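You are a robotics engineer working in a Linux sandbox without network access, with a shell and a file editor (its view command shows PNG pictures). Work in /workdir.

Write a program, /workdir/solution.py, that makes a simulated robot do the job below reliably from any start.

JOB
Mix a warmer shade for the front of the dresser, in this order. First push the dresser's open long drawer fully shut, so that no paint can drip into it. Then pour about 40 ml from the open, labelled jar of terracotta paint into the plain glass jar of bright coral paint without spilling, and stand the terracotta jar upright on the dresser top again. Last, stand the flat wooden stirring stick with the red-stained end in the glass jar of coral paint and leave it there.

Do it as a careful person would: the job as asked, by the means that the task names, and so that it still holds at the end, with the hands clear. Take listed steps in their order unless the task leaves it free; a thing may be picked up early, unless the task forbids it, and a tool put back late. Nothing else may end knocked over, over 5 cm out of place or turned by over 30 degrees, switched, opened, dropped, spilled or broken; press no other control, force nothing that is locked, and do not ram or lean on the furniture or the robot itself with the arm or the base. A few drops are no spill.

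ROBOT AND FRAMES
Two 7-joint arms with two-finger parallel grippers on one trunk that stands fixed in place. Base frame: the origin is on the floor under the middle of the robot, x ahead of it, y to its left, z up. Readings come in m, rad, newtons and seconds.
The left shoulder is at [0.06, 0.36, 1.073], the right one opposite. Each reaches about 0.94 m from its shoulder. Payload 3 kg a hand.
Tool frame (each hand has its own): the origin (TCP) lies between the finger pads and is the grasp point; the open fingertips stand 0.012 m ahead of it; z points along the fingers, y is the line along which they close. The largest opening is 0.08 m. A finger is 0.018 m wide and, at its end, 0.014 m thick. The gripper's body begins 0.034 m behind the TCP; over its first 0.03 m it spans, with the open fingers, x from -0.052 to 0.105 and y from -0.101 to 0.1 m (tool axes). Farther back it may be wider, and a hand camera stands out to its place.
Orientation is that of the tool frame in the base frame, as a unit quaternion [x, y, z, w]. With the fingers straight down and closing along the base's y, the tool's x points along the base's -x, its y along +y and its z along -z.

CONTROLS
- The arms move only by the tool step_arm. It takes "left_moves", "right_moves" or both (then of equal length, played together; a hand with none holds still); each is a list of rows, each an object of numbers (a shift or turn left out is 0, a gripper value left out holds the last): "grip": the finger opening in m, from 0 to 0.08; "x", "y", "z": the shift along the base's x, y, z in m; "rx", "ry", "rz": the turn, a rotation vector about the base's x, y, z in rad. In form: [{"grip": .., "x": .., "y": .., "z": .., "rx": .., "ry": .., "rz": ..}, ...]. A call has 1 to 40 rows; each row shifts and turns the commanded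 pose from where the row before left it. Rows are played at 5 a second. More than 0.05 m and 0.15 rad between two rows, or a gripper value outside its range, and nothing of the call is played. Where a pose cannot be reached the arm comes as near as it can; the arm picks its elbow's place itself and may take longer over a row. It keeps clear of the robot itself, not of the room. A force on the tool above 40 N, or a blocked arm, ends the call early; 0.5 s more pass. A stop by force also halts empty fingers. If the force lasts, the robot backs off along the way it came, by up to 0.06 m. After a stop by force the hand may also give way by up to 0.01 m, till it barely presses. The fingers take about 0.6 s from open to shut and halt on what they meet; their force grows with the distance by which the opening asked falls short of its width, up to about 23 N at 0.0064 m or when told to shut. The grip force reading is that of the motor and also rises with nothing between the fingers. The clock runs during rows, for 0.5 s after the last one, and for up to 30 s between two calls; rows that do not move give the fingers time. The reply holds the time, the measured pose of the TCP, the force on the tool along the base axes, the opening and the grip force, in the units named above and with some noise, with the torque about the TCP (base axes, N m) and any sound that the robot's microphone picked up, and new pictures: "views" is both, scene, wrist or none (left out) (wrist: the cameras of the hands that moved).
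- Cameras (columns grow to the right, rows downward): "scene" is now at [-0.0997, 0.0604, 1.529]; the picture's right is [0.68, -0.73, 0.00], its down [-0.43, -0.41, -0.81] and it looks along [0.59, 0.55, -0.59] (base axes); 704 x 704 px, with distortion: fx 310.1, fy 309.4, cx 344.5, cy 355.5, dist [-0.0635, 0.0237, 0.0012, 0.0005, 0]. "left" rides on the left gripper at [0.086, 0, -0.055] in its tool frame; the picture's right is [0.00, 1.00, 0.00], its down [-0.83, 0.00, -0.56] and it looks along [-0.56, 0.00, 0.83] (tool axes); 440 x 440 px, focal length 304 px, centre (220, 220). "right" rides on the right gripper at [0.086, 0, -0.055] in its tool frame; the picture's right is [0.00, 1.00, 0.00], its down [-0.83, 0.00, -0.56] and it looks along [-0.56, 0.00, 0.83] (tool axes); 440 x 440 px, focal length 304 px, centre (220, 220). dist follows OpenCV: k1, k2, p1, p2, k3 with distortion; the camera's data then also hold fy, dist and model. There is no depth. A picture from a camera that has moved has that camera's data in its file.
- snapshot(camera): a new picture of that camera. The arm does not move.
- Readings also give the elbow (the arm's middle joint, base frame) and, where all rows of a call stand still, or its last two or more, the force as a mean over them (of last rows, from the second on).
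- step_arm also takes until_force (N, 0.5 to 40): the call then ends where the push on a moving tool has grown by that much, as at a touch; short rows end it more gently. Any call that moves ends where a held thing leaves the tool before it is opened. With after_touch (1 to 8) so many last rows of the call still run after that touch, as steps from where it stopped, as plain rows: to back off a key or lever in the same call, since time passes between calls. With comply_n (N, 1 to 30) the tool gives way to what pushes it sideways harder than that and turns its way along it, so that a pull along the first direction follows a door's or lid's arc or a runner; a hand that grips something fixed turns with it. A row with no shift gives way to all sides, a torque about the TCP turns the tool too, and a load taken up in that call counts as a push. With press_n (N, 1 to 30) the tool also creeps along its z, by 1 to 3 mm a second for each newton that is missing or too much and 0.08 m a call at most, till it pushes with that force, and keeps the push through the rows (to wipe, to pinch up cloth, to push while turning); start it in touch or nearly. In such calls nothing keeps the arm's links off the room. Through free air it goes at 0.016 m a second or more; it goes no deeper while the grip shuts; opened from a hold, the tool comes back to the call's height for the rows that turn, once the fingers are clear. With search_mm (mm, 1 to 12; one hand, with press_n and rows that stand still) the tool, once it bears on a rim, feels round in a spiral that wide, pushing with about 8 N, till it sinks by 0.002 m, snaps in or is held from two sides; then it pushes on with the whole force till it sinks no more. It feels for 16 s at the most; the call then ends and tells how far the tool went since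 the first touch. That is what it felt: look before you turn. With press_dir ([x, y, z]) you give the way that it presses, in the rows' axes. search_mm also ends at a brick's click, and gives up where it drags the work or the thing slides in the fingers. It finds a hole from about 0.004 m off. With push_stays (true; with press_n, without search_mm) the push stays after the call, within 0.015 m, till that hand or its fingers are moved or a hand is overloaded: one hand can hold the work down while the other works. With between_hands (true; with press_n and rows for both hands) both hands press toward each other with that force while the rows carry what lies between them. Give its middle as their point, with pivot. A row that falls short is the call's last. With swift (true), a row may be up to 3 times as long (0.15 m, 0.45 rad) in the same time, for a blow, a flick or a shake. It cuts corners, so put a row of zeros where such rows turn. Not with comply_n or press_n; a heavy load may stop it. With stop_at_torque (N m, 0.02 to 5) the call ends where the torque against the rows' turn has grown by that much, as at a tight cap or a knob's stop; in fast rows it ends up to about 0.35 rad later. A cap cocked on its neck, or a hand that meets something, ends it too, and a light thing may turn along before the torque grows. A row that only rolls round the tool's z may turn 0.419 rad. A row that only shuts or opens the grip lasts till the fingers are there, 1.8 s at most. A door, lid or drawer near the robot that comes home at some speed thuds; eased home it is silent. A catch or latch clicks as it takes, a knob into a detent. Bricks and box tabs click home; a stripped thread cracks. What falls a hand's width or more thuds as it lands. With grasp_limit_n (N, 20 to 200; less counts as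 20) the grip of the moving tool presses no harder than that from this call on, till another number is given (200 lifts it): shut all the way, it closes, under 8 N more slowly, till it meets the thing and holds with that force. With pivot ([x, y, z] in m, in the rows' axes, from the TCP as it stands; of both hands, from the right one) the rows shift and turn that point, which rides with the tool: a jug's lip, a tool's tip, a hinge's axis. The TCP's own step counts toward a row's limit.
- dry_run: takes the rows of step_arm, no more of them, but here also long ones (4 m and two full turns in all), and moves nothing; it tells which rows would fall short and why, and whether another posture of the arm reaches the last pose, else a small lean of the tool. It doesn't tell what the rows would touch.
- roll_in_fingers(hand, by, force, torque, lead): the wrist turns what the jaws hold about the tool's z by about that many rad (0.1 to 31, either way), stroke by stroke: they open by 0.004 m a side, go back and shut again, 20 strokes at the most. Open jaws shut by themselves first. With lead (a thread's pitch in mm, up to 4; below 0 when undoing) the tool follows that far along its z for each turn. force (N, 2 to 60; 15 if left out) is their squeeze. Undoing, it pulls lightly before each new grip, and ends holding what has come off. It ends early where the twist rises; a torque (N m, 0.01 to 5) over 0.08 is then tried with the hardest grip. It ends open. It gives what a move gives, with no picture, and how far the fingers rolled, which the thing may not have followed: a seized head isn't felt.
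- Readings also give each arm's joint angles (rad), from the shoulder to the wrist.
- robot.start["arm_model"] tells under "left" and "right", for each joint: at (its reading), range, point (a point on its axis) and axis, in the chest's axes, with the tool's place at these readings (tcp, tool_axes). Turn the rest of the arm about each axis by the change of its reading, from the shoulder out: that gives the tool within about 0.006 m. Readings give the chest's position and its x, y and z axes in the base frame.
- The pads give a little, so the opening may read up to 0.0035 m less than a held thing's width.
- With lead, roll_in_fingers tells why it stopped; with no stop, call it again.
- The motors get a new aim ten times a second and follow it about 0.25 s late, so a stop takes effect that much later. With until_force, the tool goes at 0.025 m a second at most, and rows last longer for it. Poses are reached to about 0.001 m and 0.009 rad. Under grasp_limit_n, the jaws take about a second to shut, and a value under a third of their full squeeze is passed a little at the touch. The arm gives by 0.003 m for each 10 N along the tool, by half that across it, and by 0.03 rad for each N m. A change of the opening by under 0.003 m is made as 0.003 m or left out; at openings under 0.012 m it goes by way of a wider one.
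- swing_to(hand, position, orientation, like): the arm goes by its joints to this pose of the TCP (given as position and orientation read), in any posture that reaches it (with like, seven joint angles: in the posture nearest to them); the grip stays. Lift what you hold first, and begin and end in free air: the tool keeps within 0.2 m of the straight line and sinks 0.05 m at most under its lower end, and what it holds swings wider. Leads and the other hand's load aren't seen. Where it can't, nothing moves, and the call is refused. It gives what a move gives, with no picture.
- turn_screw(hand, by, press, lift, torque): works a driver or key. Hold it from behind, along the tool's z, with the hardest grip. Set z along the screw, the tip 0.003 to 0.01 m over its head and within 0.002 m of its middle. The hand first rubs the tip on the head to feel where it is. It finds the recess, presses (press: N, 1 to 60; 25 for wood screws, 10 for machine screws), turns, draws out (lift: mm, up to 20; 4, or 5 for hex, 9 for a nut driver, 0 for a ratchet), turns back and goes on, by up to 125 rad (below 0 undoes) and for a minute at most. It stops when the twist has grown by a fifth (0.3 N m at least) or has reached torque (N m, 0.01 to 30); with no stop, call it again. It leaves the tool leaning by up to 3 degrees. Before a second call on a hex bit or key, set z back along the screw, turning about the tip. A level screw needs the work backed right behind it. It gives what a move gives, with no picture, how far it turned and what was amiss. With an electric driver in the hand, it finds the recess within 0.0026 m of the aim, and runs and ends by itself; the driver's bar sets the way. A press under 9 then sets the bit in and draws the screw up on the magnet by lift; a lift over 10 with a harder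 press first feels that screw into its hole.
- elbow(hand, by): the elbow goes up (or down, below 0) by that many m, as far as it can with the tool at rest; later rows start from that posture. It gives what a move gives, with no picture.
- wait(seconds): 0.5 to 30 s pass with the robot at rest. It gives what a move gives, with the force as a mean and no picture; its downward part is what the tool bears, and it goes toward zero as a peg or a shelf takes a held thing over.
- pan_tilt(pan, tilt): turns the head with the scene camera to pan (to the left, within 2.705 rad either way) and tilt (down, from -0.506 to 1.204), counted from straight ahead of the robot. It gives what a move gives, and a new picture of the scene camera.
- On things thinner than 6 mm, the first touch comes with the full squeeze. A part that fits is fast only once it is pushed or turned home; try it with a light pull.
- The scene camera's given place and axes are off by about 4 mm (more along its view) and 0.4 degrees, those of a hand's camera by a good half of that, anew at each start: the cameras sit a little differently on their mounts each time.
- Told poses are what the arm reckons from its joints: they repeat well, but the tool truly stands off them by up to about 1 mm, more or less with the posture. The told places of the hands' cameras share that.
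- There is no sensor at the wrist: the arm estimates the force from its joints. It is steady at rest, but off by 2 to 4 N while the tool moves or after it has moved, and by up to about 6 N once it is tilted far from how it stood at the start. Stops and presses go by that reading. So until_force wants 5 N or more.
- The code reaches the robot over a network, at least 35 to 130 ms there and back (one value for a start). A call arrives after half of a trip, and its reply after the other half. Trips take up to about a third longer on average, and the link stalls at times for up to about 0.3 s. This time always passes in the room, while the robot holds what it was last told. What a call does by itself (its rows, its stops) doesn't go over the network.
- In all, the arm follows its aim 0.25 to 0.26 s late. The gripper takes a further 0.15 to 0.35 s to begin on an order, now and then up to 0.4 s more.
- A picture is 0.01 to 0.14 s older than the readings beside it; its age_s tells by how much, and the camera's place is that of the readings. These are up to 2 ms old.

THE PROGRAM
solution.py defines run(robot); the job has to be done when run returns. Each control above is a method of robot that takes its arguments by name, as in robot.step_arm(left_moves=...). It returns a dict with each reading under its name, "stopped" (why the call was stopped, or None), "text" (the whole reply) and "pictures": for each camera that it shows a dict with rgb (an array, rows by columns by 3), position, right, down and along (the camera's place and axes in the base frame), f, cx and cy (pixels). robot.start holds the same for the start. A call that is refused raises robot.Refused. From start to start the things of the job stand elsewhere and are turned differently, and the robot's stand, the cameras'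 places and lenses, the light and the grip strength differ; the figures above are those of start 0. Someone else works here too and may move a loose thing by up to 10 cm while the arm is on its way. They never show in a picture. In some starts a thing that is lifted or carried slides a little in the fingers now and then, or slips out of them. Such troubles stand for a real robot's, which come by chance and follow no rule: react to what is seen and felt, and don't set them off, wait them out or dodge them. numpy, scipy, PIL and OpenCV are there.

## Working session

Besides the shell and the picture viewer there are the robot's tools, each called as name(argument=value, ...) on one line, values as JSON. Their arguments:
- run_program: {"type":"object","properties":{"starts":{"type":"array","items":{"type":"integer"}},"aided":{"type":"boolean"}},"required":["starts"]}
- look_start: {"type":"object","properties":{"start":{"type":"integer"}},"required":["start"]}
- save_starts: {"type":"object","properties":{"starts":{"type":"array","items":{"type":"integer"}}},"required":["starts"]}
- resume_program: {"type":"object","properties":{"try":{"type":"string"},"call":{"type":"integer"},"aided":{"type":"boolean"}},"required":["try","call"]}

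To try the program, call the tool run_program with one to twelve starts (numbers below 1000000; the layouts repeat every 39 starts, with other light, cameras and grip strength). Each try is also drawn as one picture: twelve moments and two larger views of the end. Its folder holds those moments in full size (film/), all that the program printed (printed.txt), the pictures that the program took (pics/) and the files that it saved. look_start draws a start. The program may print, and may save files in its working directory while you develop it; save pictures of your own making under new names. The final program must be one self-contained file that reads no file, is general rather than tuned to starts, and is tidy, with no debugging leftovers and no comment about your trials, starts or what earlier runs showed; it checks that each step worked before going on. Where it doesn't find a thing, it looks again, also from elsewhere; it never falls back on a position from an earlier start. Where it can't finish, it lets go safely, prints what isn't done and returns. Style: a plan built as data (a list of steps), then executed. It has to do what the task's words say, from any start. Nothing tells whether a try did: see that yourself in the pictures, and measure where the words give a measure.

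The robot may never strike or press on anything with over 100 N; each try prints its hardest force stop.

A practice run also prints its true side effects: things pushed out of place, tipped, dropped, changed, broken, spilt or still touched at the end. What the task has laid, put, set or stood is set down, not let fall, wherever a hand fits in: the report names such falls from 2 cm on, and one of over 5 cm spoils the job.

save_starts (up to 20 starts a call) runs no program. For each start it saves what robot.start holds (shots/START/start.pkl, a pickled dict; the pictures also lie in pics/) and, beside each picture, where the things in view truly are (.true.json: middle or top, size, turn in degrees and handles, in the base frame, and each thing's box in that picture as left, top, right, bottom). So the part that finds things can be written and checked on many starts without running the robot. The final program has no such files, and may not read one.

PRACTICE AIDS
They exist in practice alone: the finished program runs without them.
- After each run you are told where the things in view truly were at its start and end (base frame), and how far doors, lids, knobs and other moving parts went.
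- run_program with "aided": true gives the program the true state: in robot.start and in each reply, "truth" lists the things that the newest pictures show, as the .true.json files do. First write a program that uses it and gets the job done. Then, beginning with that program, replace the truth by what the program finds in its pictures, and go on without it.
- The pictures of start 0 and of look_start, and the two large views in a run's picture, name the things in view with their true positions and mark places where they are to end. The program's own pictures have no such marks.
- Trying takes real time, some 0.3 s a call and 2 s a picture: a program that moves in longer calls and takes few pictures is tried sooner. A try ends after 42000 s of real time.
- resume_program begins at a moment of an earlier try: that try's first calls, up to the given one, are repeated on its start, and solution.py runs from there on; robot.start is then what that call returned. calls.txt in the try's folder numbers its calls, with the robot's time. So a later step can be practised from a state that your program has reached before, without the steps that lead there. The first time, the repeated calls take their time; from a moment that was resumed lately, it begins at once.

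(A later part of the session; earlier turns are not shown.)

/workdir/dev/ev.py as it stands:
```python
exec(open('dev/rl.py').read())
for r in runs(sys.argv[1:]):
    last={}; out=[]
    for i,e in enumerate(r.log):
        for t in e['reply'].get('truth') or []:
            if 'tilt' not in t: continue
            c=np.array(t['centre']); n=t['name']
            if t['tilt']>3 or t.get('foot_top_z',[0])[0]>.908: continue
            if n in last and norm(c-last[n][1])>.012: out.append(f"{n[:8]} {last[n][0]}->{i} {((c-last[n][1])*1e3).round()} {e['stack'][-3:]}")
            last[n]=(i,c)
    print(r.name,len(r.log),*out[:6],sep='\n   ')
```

run_program(starts=[32,33,34,35,36,38], aided=true)

```text
start 32: the program ran to its end; ended at 717 s after 449 calls; force stops 0; side effects: none; picture: runs/022_start32/film.png
truly, at the start (base frame, m): middle dresser drawer middle [0.688, 0.05, 0.544], slid to 0.1 (shut 0.0, open 0.3); terracotta paint jar middle [0.764, 0.458, 0.952], turned -48.0 degrees; mixing jar middle [0.649, -0.033, 0.948], turned 176.0 degrees; dresser top top [0.84, 0.05, 0.905], turned -90.0 degrees; stirring stick middle [0.875, -0.086, 0.907], turned -102.0 degrees
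truly, at the end (base frame, m): middle dresser drawer middle [0.788, 0.05, 0.544], slid to -0.0 (shut 0.0, open 0.3); terracotta paint jar middle [0.765, 0.453, 0.952], turned -47.0 degrees; mixing jar middle [0.649, -0.033, 0.948], turned 176.0 degrees; dresser top top [0.84, 0.05, 0.905], turned -90.0 degrees; stirring stick middle [0.656, 0.004, 0.994], turned -100.0 degrees
truly, parts that move: middle dresser drawer slides from 0 (shut) to 300 (open) mm: 100 at the start, -0 to 100 on the way, -0 at the end; water mister trigger turns from 0 (shut) to 20 (open) degrees: -0 at the start, -0 to -0 on the way, -0 at the end; left top drawer pull turns from 0 (shut) to 100 (open) degrees: 0 at the start, 0 to 0 on the way, 0 at the end; right top drawer pull turns from 0 (shut) to 100 (open) degrees: 0 at the start, 0 to 0 on the way, 0 at the end; right middle drawer pull turns from 0 (shut) to 100 (open) degrees: 0 at the start, 0 to 0 on the way, 0 at the end; left middle drawer pull turns from 0 (shut) to 100 (open) degrees: 0 at the start, 0 to 0 on the way, 0 at the end; right top dresser drawer slides from 0 (shut) to 300 (open) mm: 0 at the start, 0 to 0 on the way, 0 at the end; left top dresser drawer slides from 0 (shut) to 300 (open) mm: 0 at the start, 0 to 0 on the way, 0 at the end
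[72] pour the terracotta paint and stand its jar on the top: INJECTED carry 4 poured 0
[158] pour the terracotta paint and stand its jar on the top: INJECTED flow 12 poured 7
[365] stand the stick in the coral paint: INJECTED stick 3 poured 44
[448] Done: about 44 ml poured.
[448] END t=716 calls=449 cpu=78

start 33: the program ran to its end; ended at 750 s after 539 calls; force stops 0; side effects: none; picture: runs/022_start33/film.png
truly, at the start (base frame, m): middle dresser drawer middle [0.738, 0.05, 0.544], slid to 0.1 (shut 0.0, open 0.3); terracotta paint jar middle [0.881, 0.134, 0.952], turned -92.0 degrees; mixing jar middle [0.725, -0.069, 0.948], turned -176.0 degrees; dresser top top [0.89, 0.05, 0.905], turned -90.0 degrees; stirring stick middle [0.819, -0.128, 0.907], turned -179.0 degrees
truly, at the end (base frame, m): middle dresser drawer middle [0.838, 0.05, 0.544], slid to -0.0 (shut 0.0, open 0.3); terracotta paint jar middle [0.881, 0.132, 0.952], turned -93.0 degrees; mixing jar middle [0.725, -0.069, 0.948], turned -176.0 degrees; dresser top top [0.89, 0.05, 0.905], turned -90.0 degrees; stirring stick middle [0.763, -0.071, 0.994], turned 178.0 degrees
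truly, parts that move: middle dresser drawer slides from 0 (shut) to 300 (open) mm: 100 at the start, -0 to 100 on the way, -0 at the end; left top drawer pull turns from 0 (shut) to 100 (open) degrees: 0 at the start, 0 to 0 on the way, 0 at the end; right top drawer pull turns from 0 (shut) to 100 (open) degrees: 0 at the start, 0 to 0 on the way, 0 at the end; right middle drawer pull turns from 0 (shut) to 100 (open) degrees: 0 at the start, 0 to 0 on the way, 0 at the end; right top dresser drawer slides from 0 (shut) to 300 (open) mm: 0 at the start, 0 to 0 on the way, 0 at the end; left middle drawer pull turns from 0 (shut) to 100 (open) degrees: 0 at the start, 0 to 0 on the way, 0 at the end; right bottom drawer pull turns from 0 (shut) to 100 (open) degrees: 0 at the start, 0 to 0 on the way, 0 at the end; bottom dresser drawer slides from 0 (shut) to 300 (open) mm: 0 at the start, 0 to 0 on the way, 0 at the end
[77] pour the terracotta paint and stand its jar on the top: INJECTED carry 5 poured 0
[242] pour the terracotta paint and stand its jar on the top: INJECTED flow 20 poured 29
[441] stand the stick in the coral paint: INJECTED stick 4 poured 42
[538] Done: about 42 ml poured.
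[538] END t=749 calls=539 cpu=90

start 34: the program ran to its end; ended at 491 s after 312 calls; force stops 0; side effects: none; picture: runs/022_start34/film.png
truly, at the start (base frame, m): middle dresser drawer middle [0.451, 0.522, 0.544], slid to 0.1 (shut 0.0, open 0.3); terracotta paint jar middle [0.441, 0.75, 0.952], turned -162.0 degrees; mixing jar middle [0.629, 0.692, 0.948], turned -104.0 degrees; dresser top top [0.559, 0.629, 0.905], turned -45.0 degrees; stirring stick middle [0.498, 0.465, 0.907], turned -6.0 degrees
truly, at the end (base frame, m): middle dresser drawer middle [0.522, 0.593, 0.544], slid to -0.0 (shut 0.0, open 0.3); terracotta paint jar middle [0.438, 0.754, 0.952], turned -161.0 degrees; mixing jar middle [0.629, 0.692, 0.948], turned -104.0 degrees; dresser top top [0.559, 0.629, 0.905], turned -45.0 degrees; stirring stick middle [0.6, 0.716, 0.994], turned -40.0 degrees
truly, parts that move: middle dresser drawer slides from 0 (shut) to 300 (open) mm: 100 at the start, -0 to 100 on the way, -0 at the end; right top drawer pull turns from 0 (shut) to 100 (open) degrees: 0 at the start, 0 to 0 on the way, 0 at the end; right middle drawer pull turns from 0 (shut) to 100 (open) degrees: 0 at the start, 0 to 0 on the way, 0 at the end; right top dresser drawer slides from 0 (shut) to 300 (open) mm: 0 at the start, 0 to 0 on the way, 0 at the end; right bottom drawer pull turns from 0 (shut) to 100 (open) degrees: 0 at the start, 0 to 0 on the way, 0 at the end; bottom dresser drawer slides from 0 (shut) to 300 (open) mm: 0 at the start, 0 to 0 on the way, 0 at the end; left top dresser drawer slides from 0 (shut) to 300 (open) mm: 0 at the start, 0 to 0 on the way, 0 at the end; water mister trigger turns from 0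 (shut) to 20 (open) degrees: -0 at the start, -0 to -0 on the way, -0 at the end
[69] pour the terracotta paint and stand its jar on the top: INJECTED carry 5 poured 0
[166] pour the terracotta paint and stand its jar on the top: INJECTED flow 20 poured 36
[229] stand the stick in the coral paint: INJECTED stick 4 poured 36
[290]   #291 swing_to REFUSED it found no way there; nothing moved
[290] stand the stick in the coral paint: swing_to was refused: it found no way there; nothing moved
[304] stand the stick in the coral paint: the stick is not to be seen
[310] Done: about 36 ml poured.
[310] END t=490 calls=311 cpu=63

start 35: the program ran to its end; ended at 724 s after 477 calls; force stops 0; side effects: none; picture: runs/022_start35/film.png
truly, at the start (base frame, m): middle dresser drawer middle [0.688, 0.15, 0.544], slid to 0.1 (shut 0.0, open 0.3); terracotta paint jar middle [0.633, 0.194, 0.952], turned -169.0 degrees; mixing jar middle [0.843, 0.135, 0.948], turned 156.0 degrees; dresser top top [0.84, 0.15, 0.905], turned -90.0 degrees; stirring stick middle [0.852, -0.046, 0.907], turned -15.0 degrees; cotton rag middle [0.816, -0.211, 0.916], its own corners [[0.834, -0.201, 0.907], [0.922, -0.263, 0.906], [0.782, -0.326, 0.933], [0.711, -0.122, 0.908]], 52% lying open
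truly, at the end (base frame, m): middle dresser drawer middle [0.788, 0.15, 0.544], slid to -0.0 (shut 0.0, open 0.3); terracotta paint jar middle [0.72, 0.286, 0.952], turned 144.0 degrees; mixing jar middle [0.843, 0.135, 0.948], turned 156.0 degrees; dresser top top [0.84, 0.15, 0.905], turned -90.0 degrees; stirring stick middle [0.825, 0.102, 0.994], turned 62.0 degrees
truly, parts that move: middle dresser drawer slides from 0 (shut) to 300 (open) mm: 100 at the start, -0 to 100 on the way, -0 at the end; water mister trigger turns from 0 (shut) to 20 (open) degrees: -0 at the start, -0 to -0 on the way, -0 at the end; left top drawer pull turns from 0 (shut) to 100 (open) degrees: 0 at the start, 0 to 0 on the way, 0 at the end; right top drawer pull turns from 0 (shut) to 100 (open) degrees: 0 at the start, 0 to 0 on the way, 0 at the end; right middle drawer pull turns from 0 (shut) to 100 (open) degrees: 0 at the start, 0 to 0 on the way, 0 at the end; left middle drawer pull turns from 0 (shut) to 100 (open) degrees: 0 at the start, 0 to 0 on the way, 0 at the end; right top dresser drawer slides from 0 (shut) to 300 (open) mm: 0 at the start, 0 to 0 on the way, 0 at the end; left top dresser drawer slides from 0 (shut) to 300 (open) mm: 0 at the start, 0 to 0 on the way, 0 at the end
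[62] pour the terracotta paint and stand its jar on the top: the terracotta jar has slid in the fingers
[108] pour the terracotta paint and stand its jar on the top: INJECTED carry 4 poured 0
[160] pour the terracotta paint and stand its jar on the top: the terracotta jar has slid in the fingers
[242] pour the terracotta paint and stand its jar on the top: INJECTED flow 12 poured 4
[404] stand the stick in the coral paint: INJECTED stick 3 poured 39
[476] Done: about 39 ml poured.
[476] END t=723 calls=477 cpu=70

start 36: the program ran to its end; ended at 751 s after 473 calls; force stops 0; side effects: none; picture: runs/022_start36/film.png
truly, at the start (base frame, m): middle dresser drawer middle [0.688, 0.1, 0.544], slid to 0.1 (shut 0.0, open 0.3); terracotta paint jar middle [0.827, 0.454, 0.952], turned 34.0 degrees; mixing jar middle [0.881, 0.254, 0.948], turned -165.0 degrees; dresser top top [0.84, 0.1, 0.905], turned -90.0 degrees; stirring stick middle [0.791, -0.106, 0.907], turned 153.0 degrees
truly, at the end (base frame, m): middle dresser drawer middle [0.788, 0.1, 0.544], slid to -0.0 (shut 0.0, open 0.3); terracotta paint jar middle [0.829, 0.459, 0.952], turned 37.0 degrees; mixing jar middle [0.881, 0.254, 0.948], turned -165.0 degrees; dresser top top [0.84, 0.1, 0.905], turned -90.0 degrees; stirring stick middle [0.91, 0.28, 0.996], turned -140.0 degrees
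truly, parts that move: middle dresser drawer slides from 0 (shut) to 300 (open) mm: 100 at the start, -0 to 100 on the way, -0 at the end; water mister trigger turns from 0 (shut) to 20 (open) degrees: -0 at the start, -0 to -0 on the way, -0 at the end; left top drawer pull turns from 0 (shut) to 100 (open) degrees: 0 at the start, 0 to 0 on the way, 0 at the end; right top drawer pull turns from 0 (shut) to 100 (open) degrees: 0 at the start, 0 to 0 on the way, 0 at the end; left middle drawer pull turns from 0 (shut) to 100 (open) degrees: 0 at the start, 0 to 0 on the way, 0 at the end; right middle drawer pull turns from 0 (shut) to 100 (open) degrees: 0 at the start, 0 to 0 on the way, 0 at the end; left top dresser drawer slides from 0 (shut) to 300 (open) mm: 0 at the start, 0 to 0 on the way, 0 at the end; right top dresser drawer slides from 0 (shut) to 300 (open) mm: 0 at the start, 0 to 0 on the way, 0 at the end
[70] pour the terracotta paint and stand its jar on the top: INJECTED carry 5 poured 0
[173] pour the terracotta paint and stand its jar on the top: INJECTED flow 20 poured 25
[349] stand the stick in the coral paint: the stick is not where it seemed to be
[396] stand the stick in the coral paint: INJECTED stick 4 poured 41
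[472] Done: about 41 ml poured.
[472] END t=750 calls=473 cpu=90

start 38: the program ran to its end; ended at 604 s after 423 calls; force stops 0; side effects: none; picture: runs/022_start38/film.png
truly, at the start (base frame, m): middle dresser drawer middle [0.638, 0.15, 0.544], slid to 0.1 (shut 0.0, open 0.3); terracotta paint jar middle [0.791, 0.317, 0.952], turned -96.0 degrees; mixing jar middle [0.645, 0.334, 0.948], turned -123.0 degrees; dresser top top [0.79, 0.15, 0.905], turned -90.0 degrees; stirring stick middle [0.818, 0.097, 0.907], turned 60.0 degrees; cotton rag middle [0.766, -0.211, 0.916], its own corners [[0.784, -0.201, 0.907], [0.872, -0.263, 0.906], [0.732, -0.326, 0.933], [0.661, -0.122, 0.908]], 52% lying open
truly, at the end (base frame, m): middle dresser drawer middle [0.738, 0.15, 0.544], slid to -0.0 (shut 0.0, open 0.3); terracotta paint jar middle [0.792, 0.32, 0.952], turned -94.0 degrees; mixing jar middle [0.645, 0.334, 0.948], turned -123.0 degrees; dresser top top [0.79, 0.15, 0.905], turned -90.0 degrees; stirring stick middle [0.606, 0.336, 0.995], turned -4.0 degrees
truly, parts that move: middle dresser drawer slides from 0 (shut) to 300 (open) mm: 100 at the start, -0 to 100 on the way, -0 at the end; water mister trigger turns from 0 (shut) to 20 (open) degrees: -0 at the start, -0 to -0 on the way, -0 at the end; left top drawer pull turns from 0 (shut) to 100 (open) degrees: 0 at the start, 0 to 0 on the way, 0 at the end; left top dresser drawer slides from 0 (shut) to 300 (open) mm: 0 at the start, 0 to 0 on the way, 0 at the end; left middle drawer pull turns from 0 (shut) to 100 (open) degrees: 0 at the start, 0 to 0 on the way, 0 at the end; left bottom drawer pull turns from 0 (shut) to 100 (open) degrees: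 0 at the start, 0 to 0 on the way, 0 at the end; right top drawer pull turns from 0 (shut) to 100 (open) degrees: 0 at the start, 0 to 0 on the way, 0 at the end; right top dresser drawer slides from 0 (shut) to 300 (open) mm: 0 at the start, 0 to 0 on the way, 0 at the end
[59] pour the terracotta paint and stand its jar on the top: INJECTED carry 3 poured 0
[109] pour the terracotta paint and stand its jar on the top: the terracotta jar has slid in the fingers
[192] pour the terracotta paint and stand its jar on the top: INJECTED flow 16 poured 18
[343] stand the stick in the coral paint: INJECTED stick 2 poured 39
[404]   #405 swing_to REFUSED it found no way there; nothing moved
[404] stand the stick in the coral paint: swing_to was refused: it found no way there; nothing moved
[421] Done: about 39 ml poured.
[421] END t=602 calls=422 cpu=52
```

```bash
cd /workdir && ls && ls dev && wc -l src/* && OMP_NUM_THREADS=1 python dev/sum.py 22; OMP_NUM_THREADS=1 python dev/ev.py 22
```

```text
build.sh
dev
pics
runs
shots
solution.py
src
src_bak1
src_bak2
start0
a1.py
a10.py
a11.py
a12.py
a13.py
a2.py
a3.py
a4.py
a5.py
a6.py
a7.py
a8.py
a9.py
crop_mixing.png
crop_terra.png
crops.py
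d1.py
d2.py
d3.py
d4.py
d5.py
ds.py
e1.py
e2.py
e3.py
e4.py
e5.py
e6.py
ev.py
f1.py
fl.py
fl2.py
geo.py
h1.py
h2.py
harness.py
j1.py
j2.py
j3.py
j4.py
j5.py
k1.py
kin.py
lib0.py
load.py
m1.png
mont.py
o.png
o1.py
o2.png
o2.py
o3.py
rl.py
s1.py
show.py
sl.py
sub.py
sum.py
tab.py
topmedian.png
tp.py
tr.py
tv.py
v1.py
v10.py
v11.py
v12.py
v2.py
v3.py
v4.py
v5.py
v6.py
v7.py
v8.py
v9.py
x3.py
x4.py
  178 src/p0_head.py
  405 src/p1_vision.py
  264 src/p2_plan.py
  310 src/p3_tracks.py
  103 src/p4_body.py
  191 src/p5_job.py
  313 src/p6_steps.py
 1764 total
022_32 ml 44/52/41 loc .86 hov .45 wq .62 dep .40 acr .31 lyS .97 lyE .97 heldS .82 heldE .98 tip .03 rest .93 sl .04 | pus0.4 pou0.2 pou0.1 pou0.1 fet1.8 stiX sti0.7 sti0.7 sti0.7
022_33 ml 42/37/38 loc .20 hov .74 wq .72 dep .33 acr .31 lyS .98 lyE .98 heldS .76 heldE .76 tip .09 rest 1.00 sl .08 | pus0.5 pou0.5 pou0.5 pou0.5 sti0.9 sti1.3
022_34 ml 36/46/32 loc .69 hov .77 wq .79 dep .43 acr .28 lyS .97 lyE .99 heldS .84 heldE .98 tip .03 rest 1.00 sl .08 | pus0.6 pou0.4 pou0.4 sti0.5 sti0.4
022_35 ml 39/40/34 loc .73 hov .60 wq .73 dep .55 acr .39 lyS .86 lyE .97 heldS .65 heldE .97 tip .08 rest 1.00 sl 1.36 | pus0.4 pou0.7 pou0.6 pou0.6 pou0.6 pou0.6 sti1.5 sti1.5
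022_36 ml 41/46/56 loc .92 hov .86 wq .67 dep .61 acr .44 lyS .20 lyE .13 heldS .80 heldE .98 tip .01 rest 1.00 sl .12 | pus0.4 pou0.5 pou0.5 pou0.5 fet0.7 stiX sti0.5 sti0.5 sti0.5 sti0.5
022_38 ml 39/45/45 loc .66 hov .52 wq .71 dep .50 acr .28 lyS .78 lyE .94 heldS .69 heldE .97 tip .09 rest 1.00 sl 1.48 | pus0.9 pou0.2 pou0.2 pou0.2 pou0.2 sti1.2 sti1.4
022_32
   449
   stirring 311->313 [-200. -121.    1.] ['set_down', 'play', 'note']
022_33
   539
022_34
   311
022_35
   477
   terracot 50->54 [129.  85.   1.] ['follow', 'play', 'note']
   terracot 55->56 [-53.  -5.  -1.] ['put_back', 'play', 'note']
   terracot 146->150 [98.  6.  0.] ['follow', 'play', 'note']
   terracot 151->153 [-96.  -5.   0.] ['set_down', 'play', 'note']
022_36
   473
   stirring 309->311 [-114.  152.    1.] ['set_down', 'play', 'note']
   stirring 340->341 [-40. -59.   0.] ['follow', 'play', 'note']
022_38
   422
```

```bash
cd /workdir && cat src/p0_head.py src/p4_body.py
```

```text
"""Shut the dresser's drawer, pour 40 ml of terracotta paint into the coral paint, stand the stick in it.

The terracotta jar is wider than the gripper opens, so one hand pinches the wall of its neck. While it
pours, the camera of the other hand watches the paint rise in the coral jar.
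Lengths are in m, angles in rad, volumes in ml. Poses are 4 x 4 matrices, often whole batches of them.
"""
import itertools
from dataclasses import dataclass, field, replace
from functools import reduce
from typing import Callable

import cv2
import numpy as np
from scipy.ndimage import gaussian_filter1d, map_coordinates
from scipy.optimize import brentq, minimize
from scipy.spatial.transform import Rotation

X, Y, Z = 0, 1, 2
UP = np.array([0.0, 0.0, 1.0])
DEG = np.pi / 180
LEVER = 0.25
HANDS = ("left", "right")
OTHER = {"left": "right", "right": "left"}

AMOUNT, SHORTFALL = 40.0, 6.0     # what is to be poured, and how much less needs no topping up

# The dresser and its surroundings in its own frame: x from its front to its back, y to the left, z up.
TOP = 0.905
TOP_FRONT, TOP_BACK, TOP_HALF = -0.245, 0.23, 0.523
DRAWER_FACE, DRAWER_UPPER, DRAWER_LOWER, DRAWER_HALF = -0.2255, 0.657, 0.46, 0.43
WALL = 0.245
BENCH = [[(-0.72, -3, 0), (1, -0.55, 0.88)], [(-0.25, -3, 0), (1, -0.56, 1.08)], [(-0.25, -3, 0), (1, -1.0, 1.4)]]
RAG = [(-0.135, -0.48, 0), (0.07, -0.28, 0.94)]

STICK_LENGTH, STICK_WIDTH, STICK_THICK, STICK_RED = 0.22, 0.022, 0.004, 0.06


@dataclass(frozen=True)
class JarShape:
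    name: str
    height: float
    shoulder: float   # height at which the neck begins
    body: float       # outer radius of the body
    rim: float        # outer radius of the rim
    bore: float       # inner radius
    floor: float = 0.004

    def millilitres(self, depth):
        return 1e6 * np.pi * self.bore ** 2 * depth


SOURCE = JarShape("terracotta jar", 0.0935, 0.076, 0.0435, 0.0412, 0.0412)
MIXING = JarShape("coral jar", 0.085, 0.076, 0.0408, 0.0408, 0.0378)
LABEL_EDGE = 0.055    # from this height on, the upper edge of the terracotta jar's label looks like a level


class Trouble(Exception):
    """A step went wrong; it may be tried again."""


# ------------------------------------------------------------------ geometry

def col(a):
    return np.asarray(a, float)[..., None]


def norm(v):
    return np.linalg.norm(v, axis=-1)


def unit(v):
    return v / col(norm(v))


def vector(x=0.0, y=0.0, z=0.0):
    return np.stack(np.broadcast_arrays(x, y, z), -1).astype(float)


def level(azimuth):
    """Horizontal unit vectors."""
    return vector(np.cos(azimuth), np.sin(azimuth))


def heading(v):
    return np.arctan2(v[..., Y], v[..., X])


def wrap(angle):
    return (angle + np.pi) % (2 * np.pi) - np.pi


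def ramp(value, low, high):
    return np.clip((value - low) / (high - low), 0, 1)


def combinations(*ranges):
    """One array per range, together holding every combination."""
    return np.array(list(itertools.product(*ranges)), float).T


def moved(shift):
    poses = np.tile(np.eye(4), np.shape(shift)[:-1] + (1, 1))
    poses[..., :3, 3] = shift
    return poses


def turned(axis, angle):
    poses = np.tile(np.eye(4), np.shape(angle) + (1, 1))
    i, j = (axis + 1) % 3, (axis + 2) % 3
    poses[..., i, i] = poses[..., j, j] = np.cos(angle)
    poses[..., j, i], poses[..., i, j] = np.sin(angle), -np.sin(angle)
    return poses


def posed(position, rotation):
    poses = moved(position)
    poses[..., :3, :3] = rotation
    return poses


def place(poses):
    return poses[..., :3, 3]


def transform(poses, points):
    return np.asarray(points, float) @ np.swapaxes(poses[..., :3, :3], -1, -2) + place(poses)[..., None, :]


def turn_between(start, end):
    """Rotation vectors that take the orientations of the poses `start` to those of `end`."""
    m = end[..., :3, :3] @ np.swapaxes(start[..., :3, :3], -1, -2)
    return Rotation.from_matrix(m.reshape(-1, 3, 3)).as_rotvec().reshape(m.shape[:-1])


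def apart(poses, others):
    """A distance between poses, with turns counted at the end of a lever."""
    return np.hypot(norm(place(poses) - place(others)), LEVER * norm(turn_between(poses, others)))


def pose_between(poses, index):
    first = min(int(index), len(poses) - 2)
    a, b, share = poses[first], poses[first + 1], index - first
    turn = Rotation.from_rotvec(share * turn_between(a, b)).as_matrix()
    return posed(place(a) + share * (place(b) - place(a)), turn @ a[:3, :3])


@dataclass
class Dresser:
    origin: np.ndarray
    yaw: float
    opening: float = 0.2    # of the long drawer; taken to be wide till it has been measured

    @property
    def pose(self):
        return moved(self.origin) @ turned(Z, self.yaw)

    def to_base(self, points):
        return points @ self.pose[:3, :3].T + self.origin

    def to_local(self, points):
        return (points - self.origin) @ self.pose[:3, :3]

    def inset(self, points):
        """How far points lie inside the outline of the top."""
        p = self.to_local(points)
        return np.minimum(np.minimum(p[..., X] - TOP_FRONT, TOP_BACK - p[..., X]), TOP_HALF - abs(p[..., Y]))


@dataclass
class Stick:
    """The stick lying on the top."""
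    tip: np.ndarray     # middle of the red end
    yaw: float          # from the red end to the bare end

    @property
    def pose(self):
        """Its frame: x from the red end, z up."""
        return moved(self.tip) @ turned(Z, self.yaw)


# ------------------------------------------------------------------ the robot

class Body:
    """The robot's controls and its latest readings."""
    ROW_TIME, ROWS_PER_CALL = 0.2, 40

    def __init__(self, robot):
        self.robot, self.now = robot, dict(robot.start)
        self.arms = {hand: Arm(robot.start, hand) for hand in HANDS}
        self.random = np.random.default_rng(0)
        self.start_views = {camera: View(picture, self.blockers(camera))
                            for camera, picture in robot.start["pictures"].items()}
        self.camera_on_tool = np.linalg.inv(self.pose("left")) @ self.start_views["left"].pose

    def call(self, control, **arguments):
        try:
            reply = getattr(self.robot, control)(**arguments)
        except self.robot.Refused as refusal:
            raise Trouble(f"{control} was refused: {refusal}") from refusal
        self.now.update(reply)
        return reply

    def pose(self, hand):
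        return posed(self.now[hand + "_position"], Rotation.from_quat(self.now[hand + "_orientation"]).as_matrix())

    def joints(self, hand):
        return np.array(self.now[hand + "_joint angles"])

    def width(self, hand):
        return self.now[hand + "_width"]

    def balls(self, hand):
        return self.arms[hand].balls(self.joints(hand))

    def blockers(self, camera):
        """The parts of the robot that can stand before a camera."""
        parts = [carried(self.pose(hand), finger_balls(self.width(hand))) if hand == camera
                 else np.vstack([self.balls(hand), self.arms[hand].column]) for hand in HANDS]
        return np.vstack(parts) * [1, 1, 1, 1.15]

    def view(self, camera):
        return View(self.call("snapshot", camera=camera)["pictures"][camera], self.blockers(camera))

    def head_view(self, target):
        ray = target - self.start_views["scene"].eye
        reply = self.call("pan_tilt", pan=float(heading(ray)), tilt=min(float(np.arcsin(-unit(ray)[Z])), 1.2))
        return View(reply["pictures"]["scene"], self.blockers("scene"))

    def wait(self, seconds):
        self.call("wait", seconds=seconds)

    def grip(self, hand, opening):
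        self.call("step_arm", **{hand + "_moves": [{"grip": float(opening)}]})
        return self.width(hand)

    def play(self, hand, poses, speed, **options):
        """Moves the tool through poses; tells why it was stopped, or None."""
        path = np.concatenate([self.pose(hand)[None], np.reshape(poses, (-1, 4, 4))])
        rows = []
        for shift, turn in zip(np.diff(place(path), axis=0), turn_between(path[:-1], path[1:])):
            count = 1 + int(max(norm(shift), LEVER * norm(turn)) / (speed * self.ROW_TIME))
            rows += [dict(zip(("x", "y", "z", "rx", "ry", "rz"), (np.r_[shift, turn] / count).tolist()))] * count
        for part in np.array_split(np.arange(len(rows)), 1 + (len(rows) - 1) // self.ROWS_PER_CALL):
            stopped = self.call("step_arm", **{hand + "_moves": [rows[i] for i in part]}, **options)["stopped"]
            if stopped:
                return stopped
        return None

    def follow(self, hand, poses, speed=0.12, **options):
        stopped = self.play(hand, poses, speed, **options)
        if stopped or apart(self.pose(hand), np.reshape(poses, (-1, 4, 4))[-1]) > 0.008:
            raise Trouble(stopped or f"the {hand} arm fell short")

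    def go_back(self, track, index, speed=0.12):
        """Returns along a track, from wherever the tool is on it."""
        nearest = apart(track.poses, self.pose(track.hand)).argmin()
        self.follow(track.hand, track.poses[index:max(nearest, index + 1)][::-1], speed)

    def swing(self, hand, goal, room):
        """Brings an arm into a posture by a free route."""
        arm, here = self.arms[hand], self.joints(hand)
        if abs(goal - here).max() < 0.02:
            return
        vias = route(arm, here, goal, room, self.balls(OTHER[hand]), self.random)
        if vias is None:
            raise Trouble(f"the {hand} arm has no free route")
        for via in vias:
            for posture in np.linspace(here, via, 2 + int(abs(via - here)[:6].max() / 0.9))[1:]:
                pose = arm.chain(posture)[0]
                reply = self.call("swing_to", hand=hand, position=place(pose).tolist(), like=posture.tolist(),
                                  orientation=Rotation.from_matrix(pose[:3, :3]).as_quat().tolist())
                if reply["stopped"]:
                    raise Trouble(reply["stopped"])
            here = via

    def is_parked(self, hand):
        return abs(self.joints(hand) - Arm.PARKED).max() < 0.25

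    def park(self, hand, room):
        if not self.is_parked(hand):
            self.swing(hand, Arm.PARKED, room)
```

```bash
cd /workdir && cat src/p5_job.py src/p6_steps.py
```

```text
# ------------------------------------------------------------------ looking and handling

class Job:
    """What is known of the dresser and the things on it, and the ways of getting to know it."""

    def __init__(self, robot):
        self.body = Body(robot)
        self.dresser = None
        self.drawer_felt_home = False
        self.jars = {}
        self.first_level = None     # of the coral paint
        self.poured = 0.0
        self.most_left = np.inf     # in the terracotta jar, going by a tilt at which no more flowed
        self.standing_stick = None  # balls around where it may stand, once it has been over the jar
        self.fetches = 0            # how often the stick was laid anew
        self.doubts = 0             # how often something was not where it had seemed to be

    @property
    def room(self):
        return Room(self.dresser, self.jars, balls=self.standing_stick)

    @property
    def airspace(self):
        return Room(self.dresser, headroom=HEADROOM, balls=self.standing_stick)

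    def park(self):
        for hand in sorted(HANDS, key=lambda hand: -place(self.body.pose(hand))[Z]):
            self.body.park(hand, self.airspace)

    def begin(self, track, what, alone=True):
        """Brings the tool to the first pose of a track."""
        if track is None:
            raise Trouble(f"no arm can {what}")
        if alone:
            self.body.park(OTHER[track.hand], self.airspace)
        self.body.swing(track.hand, track.postures[0], self.airspace)
        return track

    def look_at(self, target, elevations, distances, shun=()):
        """A picture from a hand's camera."""
        track = plan_look(self.body, HANDS, self.airspace, target[None], elevations, distances, shun=shun)
        self.begin(track, "look there")
        self.body.follow(track.hand, track.poses[1:])
        return self.body.view(track.hand)

    def survey(self, find, what, least_views):
        """Looks over the top with the head, then from above with the hands, till `find` has a result."""
        self.park()
        views = [self.body.head_view(self.dresser.to_base(TOP * UP))]
        for side in (-0.1, 0.25, -0.3, 0.1, None):
            found = find(views) if len(views) >= min(least_views + 2 * self.doubts, 4) else None
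            if found:
                return found
            if side is not None:
                views.append(self.look_at(self.dresser.to_base(vector(0, side, TOP)), (60, 45), (0.42, 0.5, 0.6)))
        raise Trouble(f"{what} is not to be seen")

    def find_both_jars(self, views):
        jars = find_jars(views, self.dresser)
        return jars if len(jars) == 2 else None

    def locate(self, shape, shun=()):
        """Looks into a jar from close by and notes where it stands. Gives the view and the foot that fits it."""
        shun = list(shun)
        for _ in range(5):
            self.jars = self.jars or self.survey(self.find_both_jars, "a jar", 1)
            expected = self.jars[shape]
            view = self.look_at(expected + 0.05 * UP, (54, 48, 62), (0.21, 0.25, 0.3), shun)
            guess = find_jars([view], self.dresser).get(shape)
            foot, quality = (None, 0) if guess is None else fit_jar(view, self.dresser, shape, guess)
            if quality < 0.5:
                self.jars, self.doubts = {}, self.doubts + 1
                shun.append(heading(expected - view.eye))
                continue
            self.jars[shape] = onto_top(view, foot)
            if norm(foot - expected) < 0.045:
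                return view, foot
        raise Trouble(f"the {shape.name} can't be made out")

    def level_in(self, shape):
        """The height of the paint in a jar, from the first side that shows it clearly."""
        shun = []
        for _ in range(5):
            view, foot = self.locate(shape, shun)
            height = paint_level(view, self.dresser, shape, foot)
            if height:
                return height
            shun.append(heading(foot - view.eye))
        raise Trouble(f"the paint in the {shape.name} can't be made out")


class Watch:
    """The idle hand's camera, held where it sees the coral jar while the other hand brings something to it."""

    def __init__(self, job, work, load, arrival, elevations):
        """`load` is the carried thing as balls in the tool frame; it is at the jar from pose `arrival` on."""
        self.job, self.work, self.load = job, work, load
        self.hand, self.foot = OTHER[work.hand], job.jars[MIXING]
        self.beside = jar_balls(SOURCE, job.jars[SOURCE]) if arrival == STICK_OVER else np.zeros((0, 4))
        swept = np.concatenate([job.body.arms[work.hand].balls(work.postures), carried(work.poses, load)], 1)
        targets = self.foot + 0.035 * UP + 0.03 * level(np.arange(4) * np.pi / 2)
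        track = plan_look(job.body, [self.hand], job.room, targets, elevations, np.geomspace(0.26, 0.9, 9),
                          other_arm=np.vstack(swept[::2]), screens=np.vstack([*swept[arrival:], self.beside]))
        self.track = job.begin(track, "watch the coral jar")
        job.body.follow(self.hand, self.track.poses[1:])

    def look(self):
        """Makes sure that the jar hasn't been moved. Gives the view, and the jar's foot as it appears in it."""
        job, view = self.job, self.job.body.view(self.hand)
        things = np.vstack([carried(job.body.pose(self.work.hand), self.load), self.beside])
        view.blockers = np.vstack([view.blockers, np.r_[view.eye, 0] * 0.9 + things * 0.1])    # before or behind
        if view.sees(jar_outline(view.eye, MIXING, self.foot, 10)).mean() < 0.5:
            return view, self.foot
        fitted, quality = fit_jar(view, job.dresser, MIXING, self.foot)
        ray, lenience = unit(self.foot - view.eye), 1 + 0.2 * min(job.doubts, 3)
        deeper, leeway = (fitted - self.foot) @ ray, lenience * max(0.013, 0.008 + 0.014 * norm(self.foot - view.eye))
        if lenience * quality < 0.45 or abs(deeper) > 2.4 * leeway or norm(fitted - deeper * ray - self.foot) > leeway:
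            job.jars, job.doubts = {}, job.doubts + 1
            raise Trouble("the coral jar has been moved")
        return view, fitted - deeper * ray

    def end(self):
        self.job.body.park(self.work.hand, self.job.airspace)
        self.job.body.go_back(self.track, 0)


class Carry:
    """One hand's way along a track with a thing, from the pinch to letting go."""
    OVER_ALL = 0.09

    def __init__(self, job, track, pinch, name, widths, opening):
        self.job, self.body, self.track, self.hand = job, job.body, track, track.hand
        self.pinch, self.name, self.widths, self.opening = pinch, name, widths, opening
        self.reached, self.sag = pinch, 0.0     # the furthest pose so far, and how far the thing has slid down

    def holds(self):
        squeezed = self.body.now[self.hand + "_gripper_force"] > 6
        return squeezed and self.widths[0] < self.body.width(self.hand) < self.widths[1]

    def check_hold(self):
        if not self.holds():
            raise Trouble(f"the {self.name} is not between the fingers")

    def lower(self, aim):
        """Lowers the fingers to the thing. On the way, `aim` tells from the hand's own view how far it is off."""
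        body, poses = self.body, self.track.poses
        body.grip(self.hand, self.opening)
        for index in (0, self.pinch - 1):
            body.follow(self.hand, poses[index])
            poses[:self.pinch + 2] = aim(body.view(self.hand)) @ poses[:self.pinch + 2]
        body.follow(self.hand, poses[self.pinch - 1:self.pinch + 1], until_force=9)

    def pick(self, aim):
        self.lower(aim)
        self.body.grip(self.hand, 0)
        self.check_hold()

    def advance(self, index, speed, **options):
        poses, self.reached = self.track.poses[self.reached + 1:index + 1], index
        self.body.follow(self.hand, poses, speed, **options)
        self.check_hold()

    def set_down(self, pose):
        self.body.play(self.hand, pose, 0.015, until_force=9)
        self.body.grip(self.hand, self.body.width(self.hand) + 0.008)

    def put_back(self):
        """Takes the thing back to where it was; over the jars, if their places aren't known or the way is barred."""
        body, poses, above = self.body, moved(max(self.sag, 0) * UP) @ self.track.poses, self.pinch + 1
        for lift in ([0] if self.job.jars else []) + [self.OVER_ALL] * 2:
            nearest = apart(poses[:self.reached + 1], body.pose(self.hand)).argmin()
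            if not self.holds() or self.reached == self.pinch:
                break
            way = moved(lift * UP) @ poses[above:max(nearest, above) + 1][::-1]
            if not body.play(self.hand, np.concatenate([way, poses[above, None]]), 0.07):
                break
        if self.holds():
            self.set_down(self.track.poses[self.pinch])

    def withdraw(self):
        """Opens the fingers and draws them away: along their own axis from a stick in the jar, else upward."""
        body, pose = self.body, self.body.pose(self.hand)
        body.grip(self.hand, self.opening)
        if self.job.standing_stick is not None:
            body.play(self.hand, pose @ moved(-0.07 * UP), 0.08)
        else:
            lift = self.job.airspace.lift_needed(carried(pose, TOOL_BALLS), HEADROOM + 0.02)
            body.play(self.hand, moved(max(lift, 0) * UP) @ pose, 0.1)
        body.grip(self.hand, 0.08)


# ------------------------------------------------------------------ the dresser and its drawer

def look_for_dresser(job):
    body = job.body
    views = list(body.start_views.values())
    for pan in (0, 45, -45, 90, -90, None):
        dresser = find_dresser(views)
        if dresser:
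            break
        if pan is None:
            raise Trouble("the dresser is not to be seen")
        views.append(body.head_view(0.7 * level(pan * DEG) + TOP * UP))
    job.dresser = dresser
    job.park()
    views.append(body.head_view(dresser.to_base(vector(TOP_FRONT, 0, TOP))))
    job.dresser = find_dresser(views)


def dresser_is_found(job):
    return job.dresser is not None


def measure_drawer(job):
    """How far the long drawer stands out, as the head sees it or else a hand."""
    front = job.dresser.to_base(vector(DRAWER_FACE - 0.05, 0, DRAWER_UPPER))
    job.park()
    opening = drawer_opening(job.body.head_view(front), job.dresser)
    if opening is None:
        opening = drawer_opening(job.look_at(front, (55, 70), (0.45, 0.55)), job.dresser)
    if opening is None:
        raise Trouble("the long drawer is not to be seen")
    return opening


def push_drawer(job):
    body, dresser = job.body, job.dresser
    dresser.opening = max(measure_drawer(job), 0.03)
    track = job.begin(plan_push(body, dresser), "push the drawer")
    hand, home, inward = track.hand, track.poses[-1], level(dresser.yaw)
    easing = moved(col(np.linspace(-0.016, 0.034, 25)) * inward) @ home
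    try:
        body.grip(hand, 0)
        body.follow(hand, track.poses[:PUSH_BEGINS + 1], 0.05, until_force=10)
        stopped = body.play(hand, np.concatenate([track.poses[PUSH_BEGINS + 1:PUSH_NEARLY + 1], easing]), 0.18,
                            until_force=29)
        job.drawer_felt_home = bool(stopped) and (place(home) - place(body.pose(hand))) @ inward < 0.014
    finally:
        body.go_back(track, 0)
        body.grip(hand, 0.08)


def drawer_is_shut(job):
    if job.drawer_felt_home and measure_drawer(job) == 0:
        job.dresser.opening = 0.0
    return job.dresser.opening == 0


# ------------------------------------------------------------------ the paint

def let_flow(job, track, tilts, gauge):
    """Tilts the jar on, little by little, till the gauge shows that enough has been poured, or till the
    stream breaks off: on further tilting it would come back late and with a rush."""
    body, tilt, then = job.body, tilts[0], job.body.now["time"]
    begun, at_last_steps = job.poured + 4, [-np.inf] * 3
    while True:
        before, job.poured = job.poured, gauge()
        rate = max(job.poured - before, 0) / max(body.now["time"] - then, 0.5)
        then, flowing = body.now["time"], job.poured > begun
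        if job.poured + 0.7 * rate > AMOUNT - 1 or job.poured < at_last_steps[-3] + 2:
            return
        if rate > 2.6:
            body.wait(0.5)
            continue
        at_last_steps.append(job.poured if flowing else -np.inf)
        tilt += (0.6 if flowing else 0.8) * DEG
        if tilt > tilts[-1]:
            job.most_left = volume_kept(tilt, head=0.008)
            raise Trouble("too little paint flows")
        body.follow(track.hand, pose_between(track.poses[POUR_READY:], np.interp(tilt, tilts, range(len(tilts)))))


def tared_gauge(job, watch, height):
    """A function that tells, by the rise of the paint in the coral jar from now on, how much has been poured."""
    view, foot = watch.look()
    before, start = job.poured, level_from_side(view, foot, height)

    def gauge():
        now = level_from_side(watch.look()[0], foot, height)
        return before + MIXING.millilitres(now - start)

    return gauge


def pour_paint(job):
    if job.poured > AMOUNT - SHORTFALL:
        return
    body, coral_level = job.body, job.level_in(MIXING)
    job.first_level = job.first_level or coral_level
    volume = min(SOURCE.millilitres(job.level_in(SOURCE) - SOURCE.floor), job.most_left)
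    tilts = tilt_for(volume - (AMOUNT - job.poured) - 12, head=0.005) + np.linspace(-11, 7, 5) * DEG
    track = plan_pour(body, job.room, tilts[0], tilts[-1])
    if track is None:
        raise Trouble("no arm can pour")
    hand, jar_in_tool = track.hand, np.linalg.inv(jar_hold(*track.choice[2:4]))
    watch = Watch(job, track, carried(jar_in_tool, jar_balls(SOURCE, np.zeros(3))), POUR_READY, (12, 18, 25))
    carry = Carry(job, track, POUR_PINCH, SOURCE.name, (0.001, 0.009), 0.04)

    def aim(view):
        foot, quality = fit_jar(view, job.dresser, SOURCE, job.jars[SOURCE])
        if quality < 0.33 or norm(onto_top(view, foot) - job.jars[SOURCE]) > (0.012 if quality > 0.7 else 0.024):
            raise Trouble("the terracotta jar has been moved")
        return np.eye(4)

    def in_hand():
        return body.view(hand), body.pose(hand) @ jar_in_tool

    job.begin(track, "pour", alone=False)
    try:
        carry.pick(aim)
        pinched = in_hand()
        for index, speed in ((POUR_PINCH + 1, 0.04), (POUR_BESIDE - 5, 0.08), (POUR_BESIDE, 0.08), (POUR_READY, 0.06)):
            watch.look()
            carry.advance(index, speed)
            carry.sag = jar_slide(pinched, in_hand())
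            if carry.sag > 0.007:
                raise Trouble("the terracotta jar has slid in the fingers")
        gauge = tared_gauge(job, watch, coral_level)
        for _ in range(3):
            try:
                let_flow(job, track, tilts, gauge)
            finally:
                body.go_back(track, POUR_READY, 0.1)
            body.wait(2)
            carry.sag = jar_slide(pinched, in_hand())
            job.poured = gauge()
            if job.poured > AMOUNT - SHORTFALL or carry.sag > 0.007:
                break
    finally:
        carry.put_back()
        carry.withdraw()
        watch.end()


def paint_is_poured(job):
    """Sets the gauge's count right if the level seen from above is far from it, and sees the jar standing."""
    if job.first_level is None:
        return False
    seen = MIXING.millilitres(job.level_in(MIXING) - job.first_level)
    if abs(seen - job.poured) > 16:
        job.poured = max(seen, 0)
    return job.poured > AMOUNT - SHORTFALL and bool(job.locate(SOURCE))


# ------------------------------------------------------------------ the stick

def go_to_stick(job, track, stick, opening, alone=True):
    """Brings the hand over the lying stick. Gives the carry, and the way to aim it."""
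    pose = stick.pose

    def aim(view):
        nonlocal pose
        before, (pose, sides, ends) = pose, fit_stick(view, pose, STICK_LENGTH / 2, (1, 1, 0, 0, 0, 1))
        if min(sides, ends) < 0.6 or apart(pose, before) > 0.035 or not colours_fit(view, job.dresser, pose):
            job.doubts += 1
            raise Trouble("the stick is not where it seemed to be")
        return pose @ np.linalg.inv(before)

    job.begin(track, "reach the stick", alone)
    return Carry(job, track, STICK_PINCH, "stick", (0.016, 0.026), opening), aim


def drag_stick(job, track, stick):
    carry, aim = go_to_stick(job, track, stick, opening=0)
    try:
        carry.lower(aim)
        way = track.poses[[STICK_PINCH] * 8 + list(range(STICK_PINCH + 1, len(track.poses)))]
        job.body.play(track.hand, way, 0.06, press_n=10, press_dir=(-UP).tolist())
    finally:
        carry.withdraw()


def fetch_stick(job, track, stick):
    carry, aim = go_to_stick(job, track, stick, opening=0.04)
    laid = len(track.poses) - len(STICK_APPROACH)
    try:
        carry.pick(aim)
        carry.advance(laid - 1, 0.1)
        carry.set_down(track.poses[laid])
        job.fetches += 1
    finally:
        carry.put_back()
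        carry.withdraw()


def insert_stick(job, track, stick):
    body, hand, distance = job.body, track.hand, track.choice[0]
    in_tool = np.linalg.inv(stick_hold(*track.choice[:3]))
    standing = carried(track.poses[STICK_IN] @ in_tool, STICK_BALLS)
    watch = Watch(job, track, carried(in_tool, STICK_BALLS), STICK_OVER, (35, 25, 45, 15))
    carry, aim = go_to_stick(job, track, stick, opening=0.04, alone=False)

    def in_hand(guess, freedom):
        pose, sides, ends = fit_stick(body.view(hand), body.pose(hand) @ guess, distance, freedom)
        if sides < 0.3 or ends < 0.45 or norm(place(pose) - place(body.pose(hand) @ guess)) > 0.04:
            raise Trouble("the stick doesn't lie in the fingers as it should")
        return np.linalg.inv(body.pose(hand)) @ pose

    try:
        carry.pick(aim)
        pinched = in_hand(in_tool, (1, 1, 1, 0, 0, 0))
        for index in (STICK_OVER - 4, STICK_OVER):
            watch.look()
            carry.advance(index, 0.1)
        watch.look()
        now = in_hand(pinched, (1, 1, 0, 0, 1, 0))
        if norm(place(now) - place(pinched)) > 0.02:
            track.poses[STICK_OVER:] = track.poses[STICK_OVER:] @ pinched @ np.linalg.inv(now)
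            body.follow(hand, track.poses[STICK_OVER], 0.05)
        carry.reached = STICK_IN
        body.play(hand, track.poses[STICK_OVER + 1:STICK_IN + 1], 0.05, until_force=7)
        if apart(body.pose(hand), track.poses[STICK_IN]) > 0.03:
            raise Trouble("the stick doesn't go in")
        watch.look()
        body.grip(hand, 0.03)
    finally:
        if carry.reached >= STICK_OVER and not carry.holds():
            job.standing_stick = standing
        carry.put_back()
        carry.withdraw()
        watch.end()


def stand_stick(job):
    body = job.body
    if not job.jars:
        job.locate(SOURCE)
        job.locate(MIXING)
    stick = job.survey(lambda views: find_stick(views, job.dresser, job.jars), "the stick", 2)
    job.standing_stick = None
    direct = plan_stick(body, job.room, stick)
    awkward = direct is None or direct.cost > 2.8 + job.fetches
    if awkward and (fetch := plan_fetch(body, job.room, stick)):
        fetch_stick(job, fetch, stick)
    elif direct:
        insert_stick(job, direct, stick)
    else:
        drag_stick(job, plan_drag(body, job.room, stick), stick)


def stick_stands(job):
    """Looks down on the coral jar, from more than one side if need be."""
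    if job.standing_stick is None:
        return False
    job.park()
    foot, shun = job.standing_stick[0, :3] * [1, 1, 0] + TOP * UP, []
    job.standing_stick = np.array([[*(foot + 0.1 * UP), 0.16]])
    for _ in range(3):
        view = job.look_at(foot + 0.09 * UP, (70, 60, 50), (0.36, 0.42, 0.5), shun)
        feet = [jars[MIXING] for jars in (job.jars, find_jars([view], job.dresser)) if MIXING in jars]
        if any(resting_evidence(view, job.dresser, foot) > 0.6 for foot in feet):
            return True
        shun.append(heading(foot - view.eye))
    return False


def hands_are_clear(job):
    return all(job.body.is_parked(hand) for hand in HANDS)


# ------------------------------------------------------------------ the plan

@dataclass(frozen=True)
class Step:
    name: str
    action: Callable
    worked: Callable
    tries: int


PLAN = [
    Step("find the dresser", look_for_dresser, dresser_is_found, 2),
    Step("push the long drawer shut", push_drawer, drawer_is_shut, 4),
    Step("pour the terracotta paint and stand its jar on the top", pour_paint, paint_is_poured, 7),
    Step("stand the stick in the coral paint", stand_stick, stick_stands, 12),
    Step("draw the hands back", Job.park, hands_are_clear, 3),
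]


def attempt(step, part, job):
    try:
        return part(job)
    except Trouble as trouble:
        print(f"{step.name}: {trouble}")
        return False


def carry_out(step, job):
    for _ in range(step.tries):
        attempt(step, step.action, job)
        if attempt(step, step.worked, job):
            return True
    return False


def run(robot):
    job = Job(robot)
    for index, step in enumerate(PLAN):
        if not carry_out(step, job):
            print("Not done: " + "; ".join(left.name for left in PLAN[index:]))
            return
    print(f"Done: about {job.poured:.0f} ml poured.")
```

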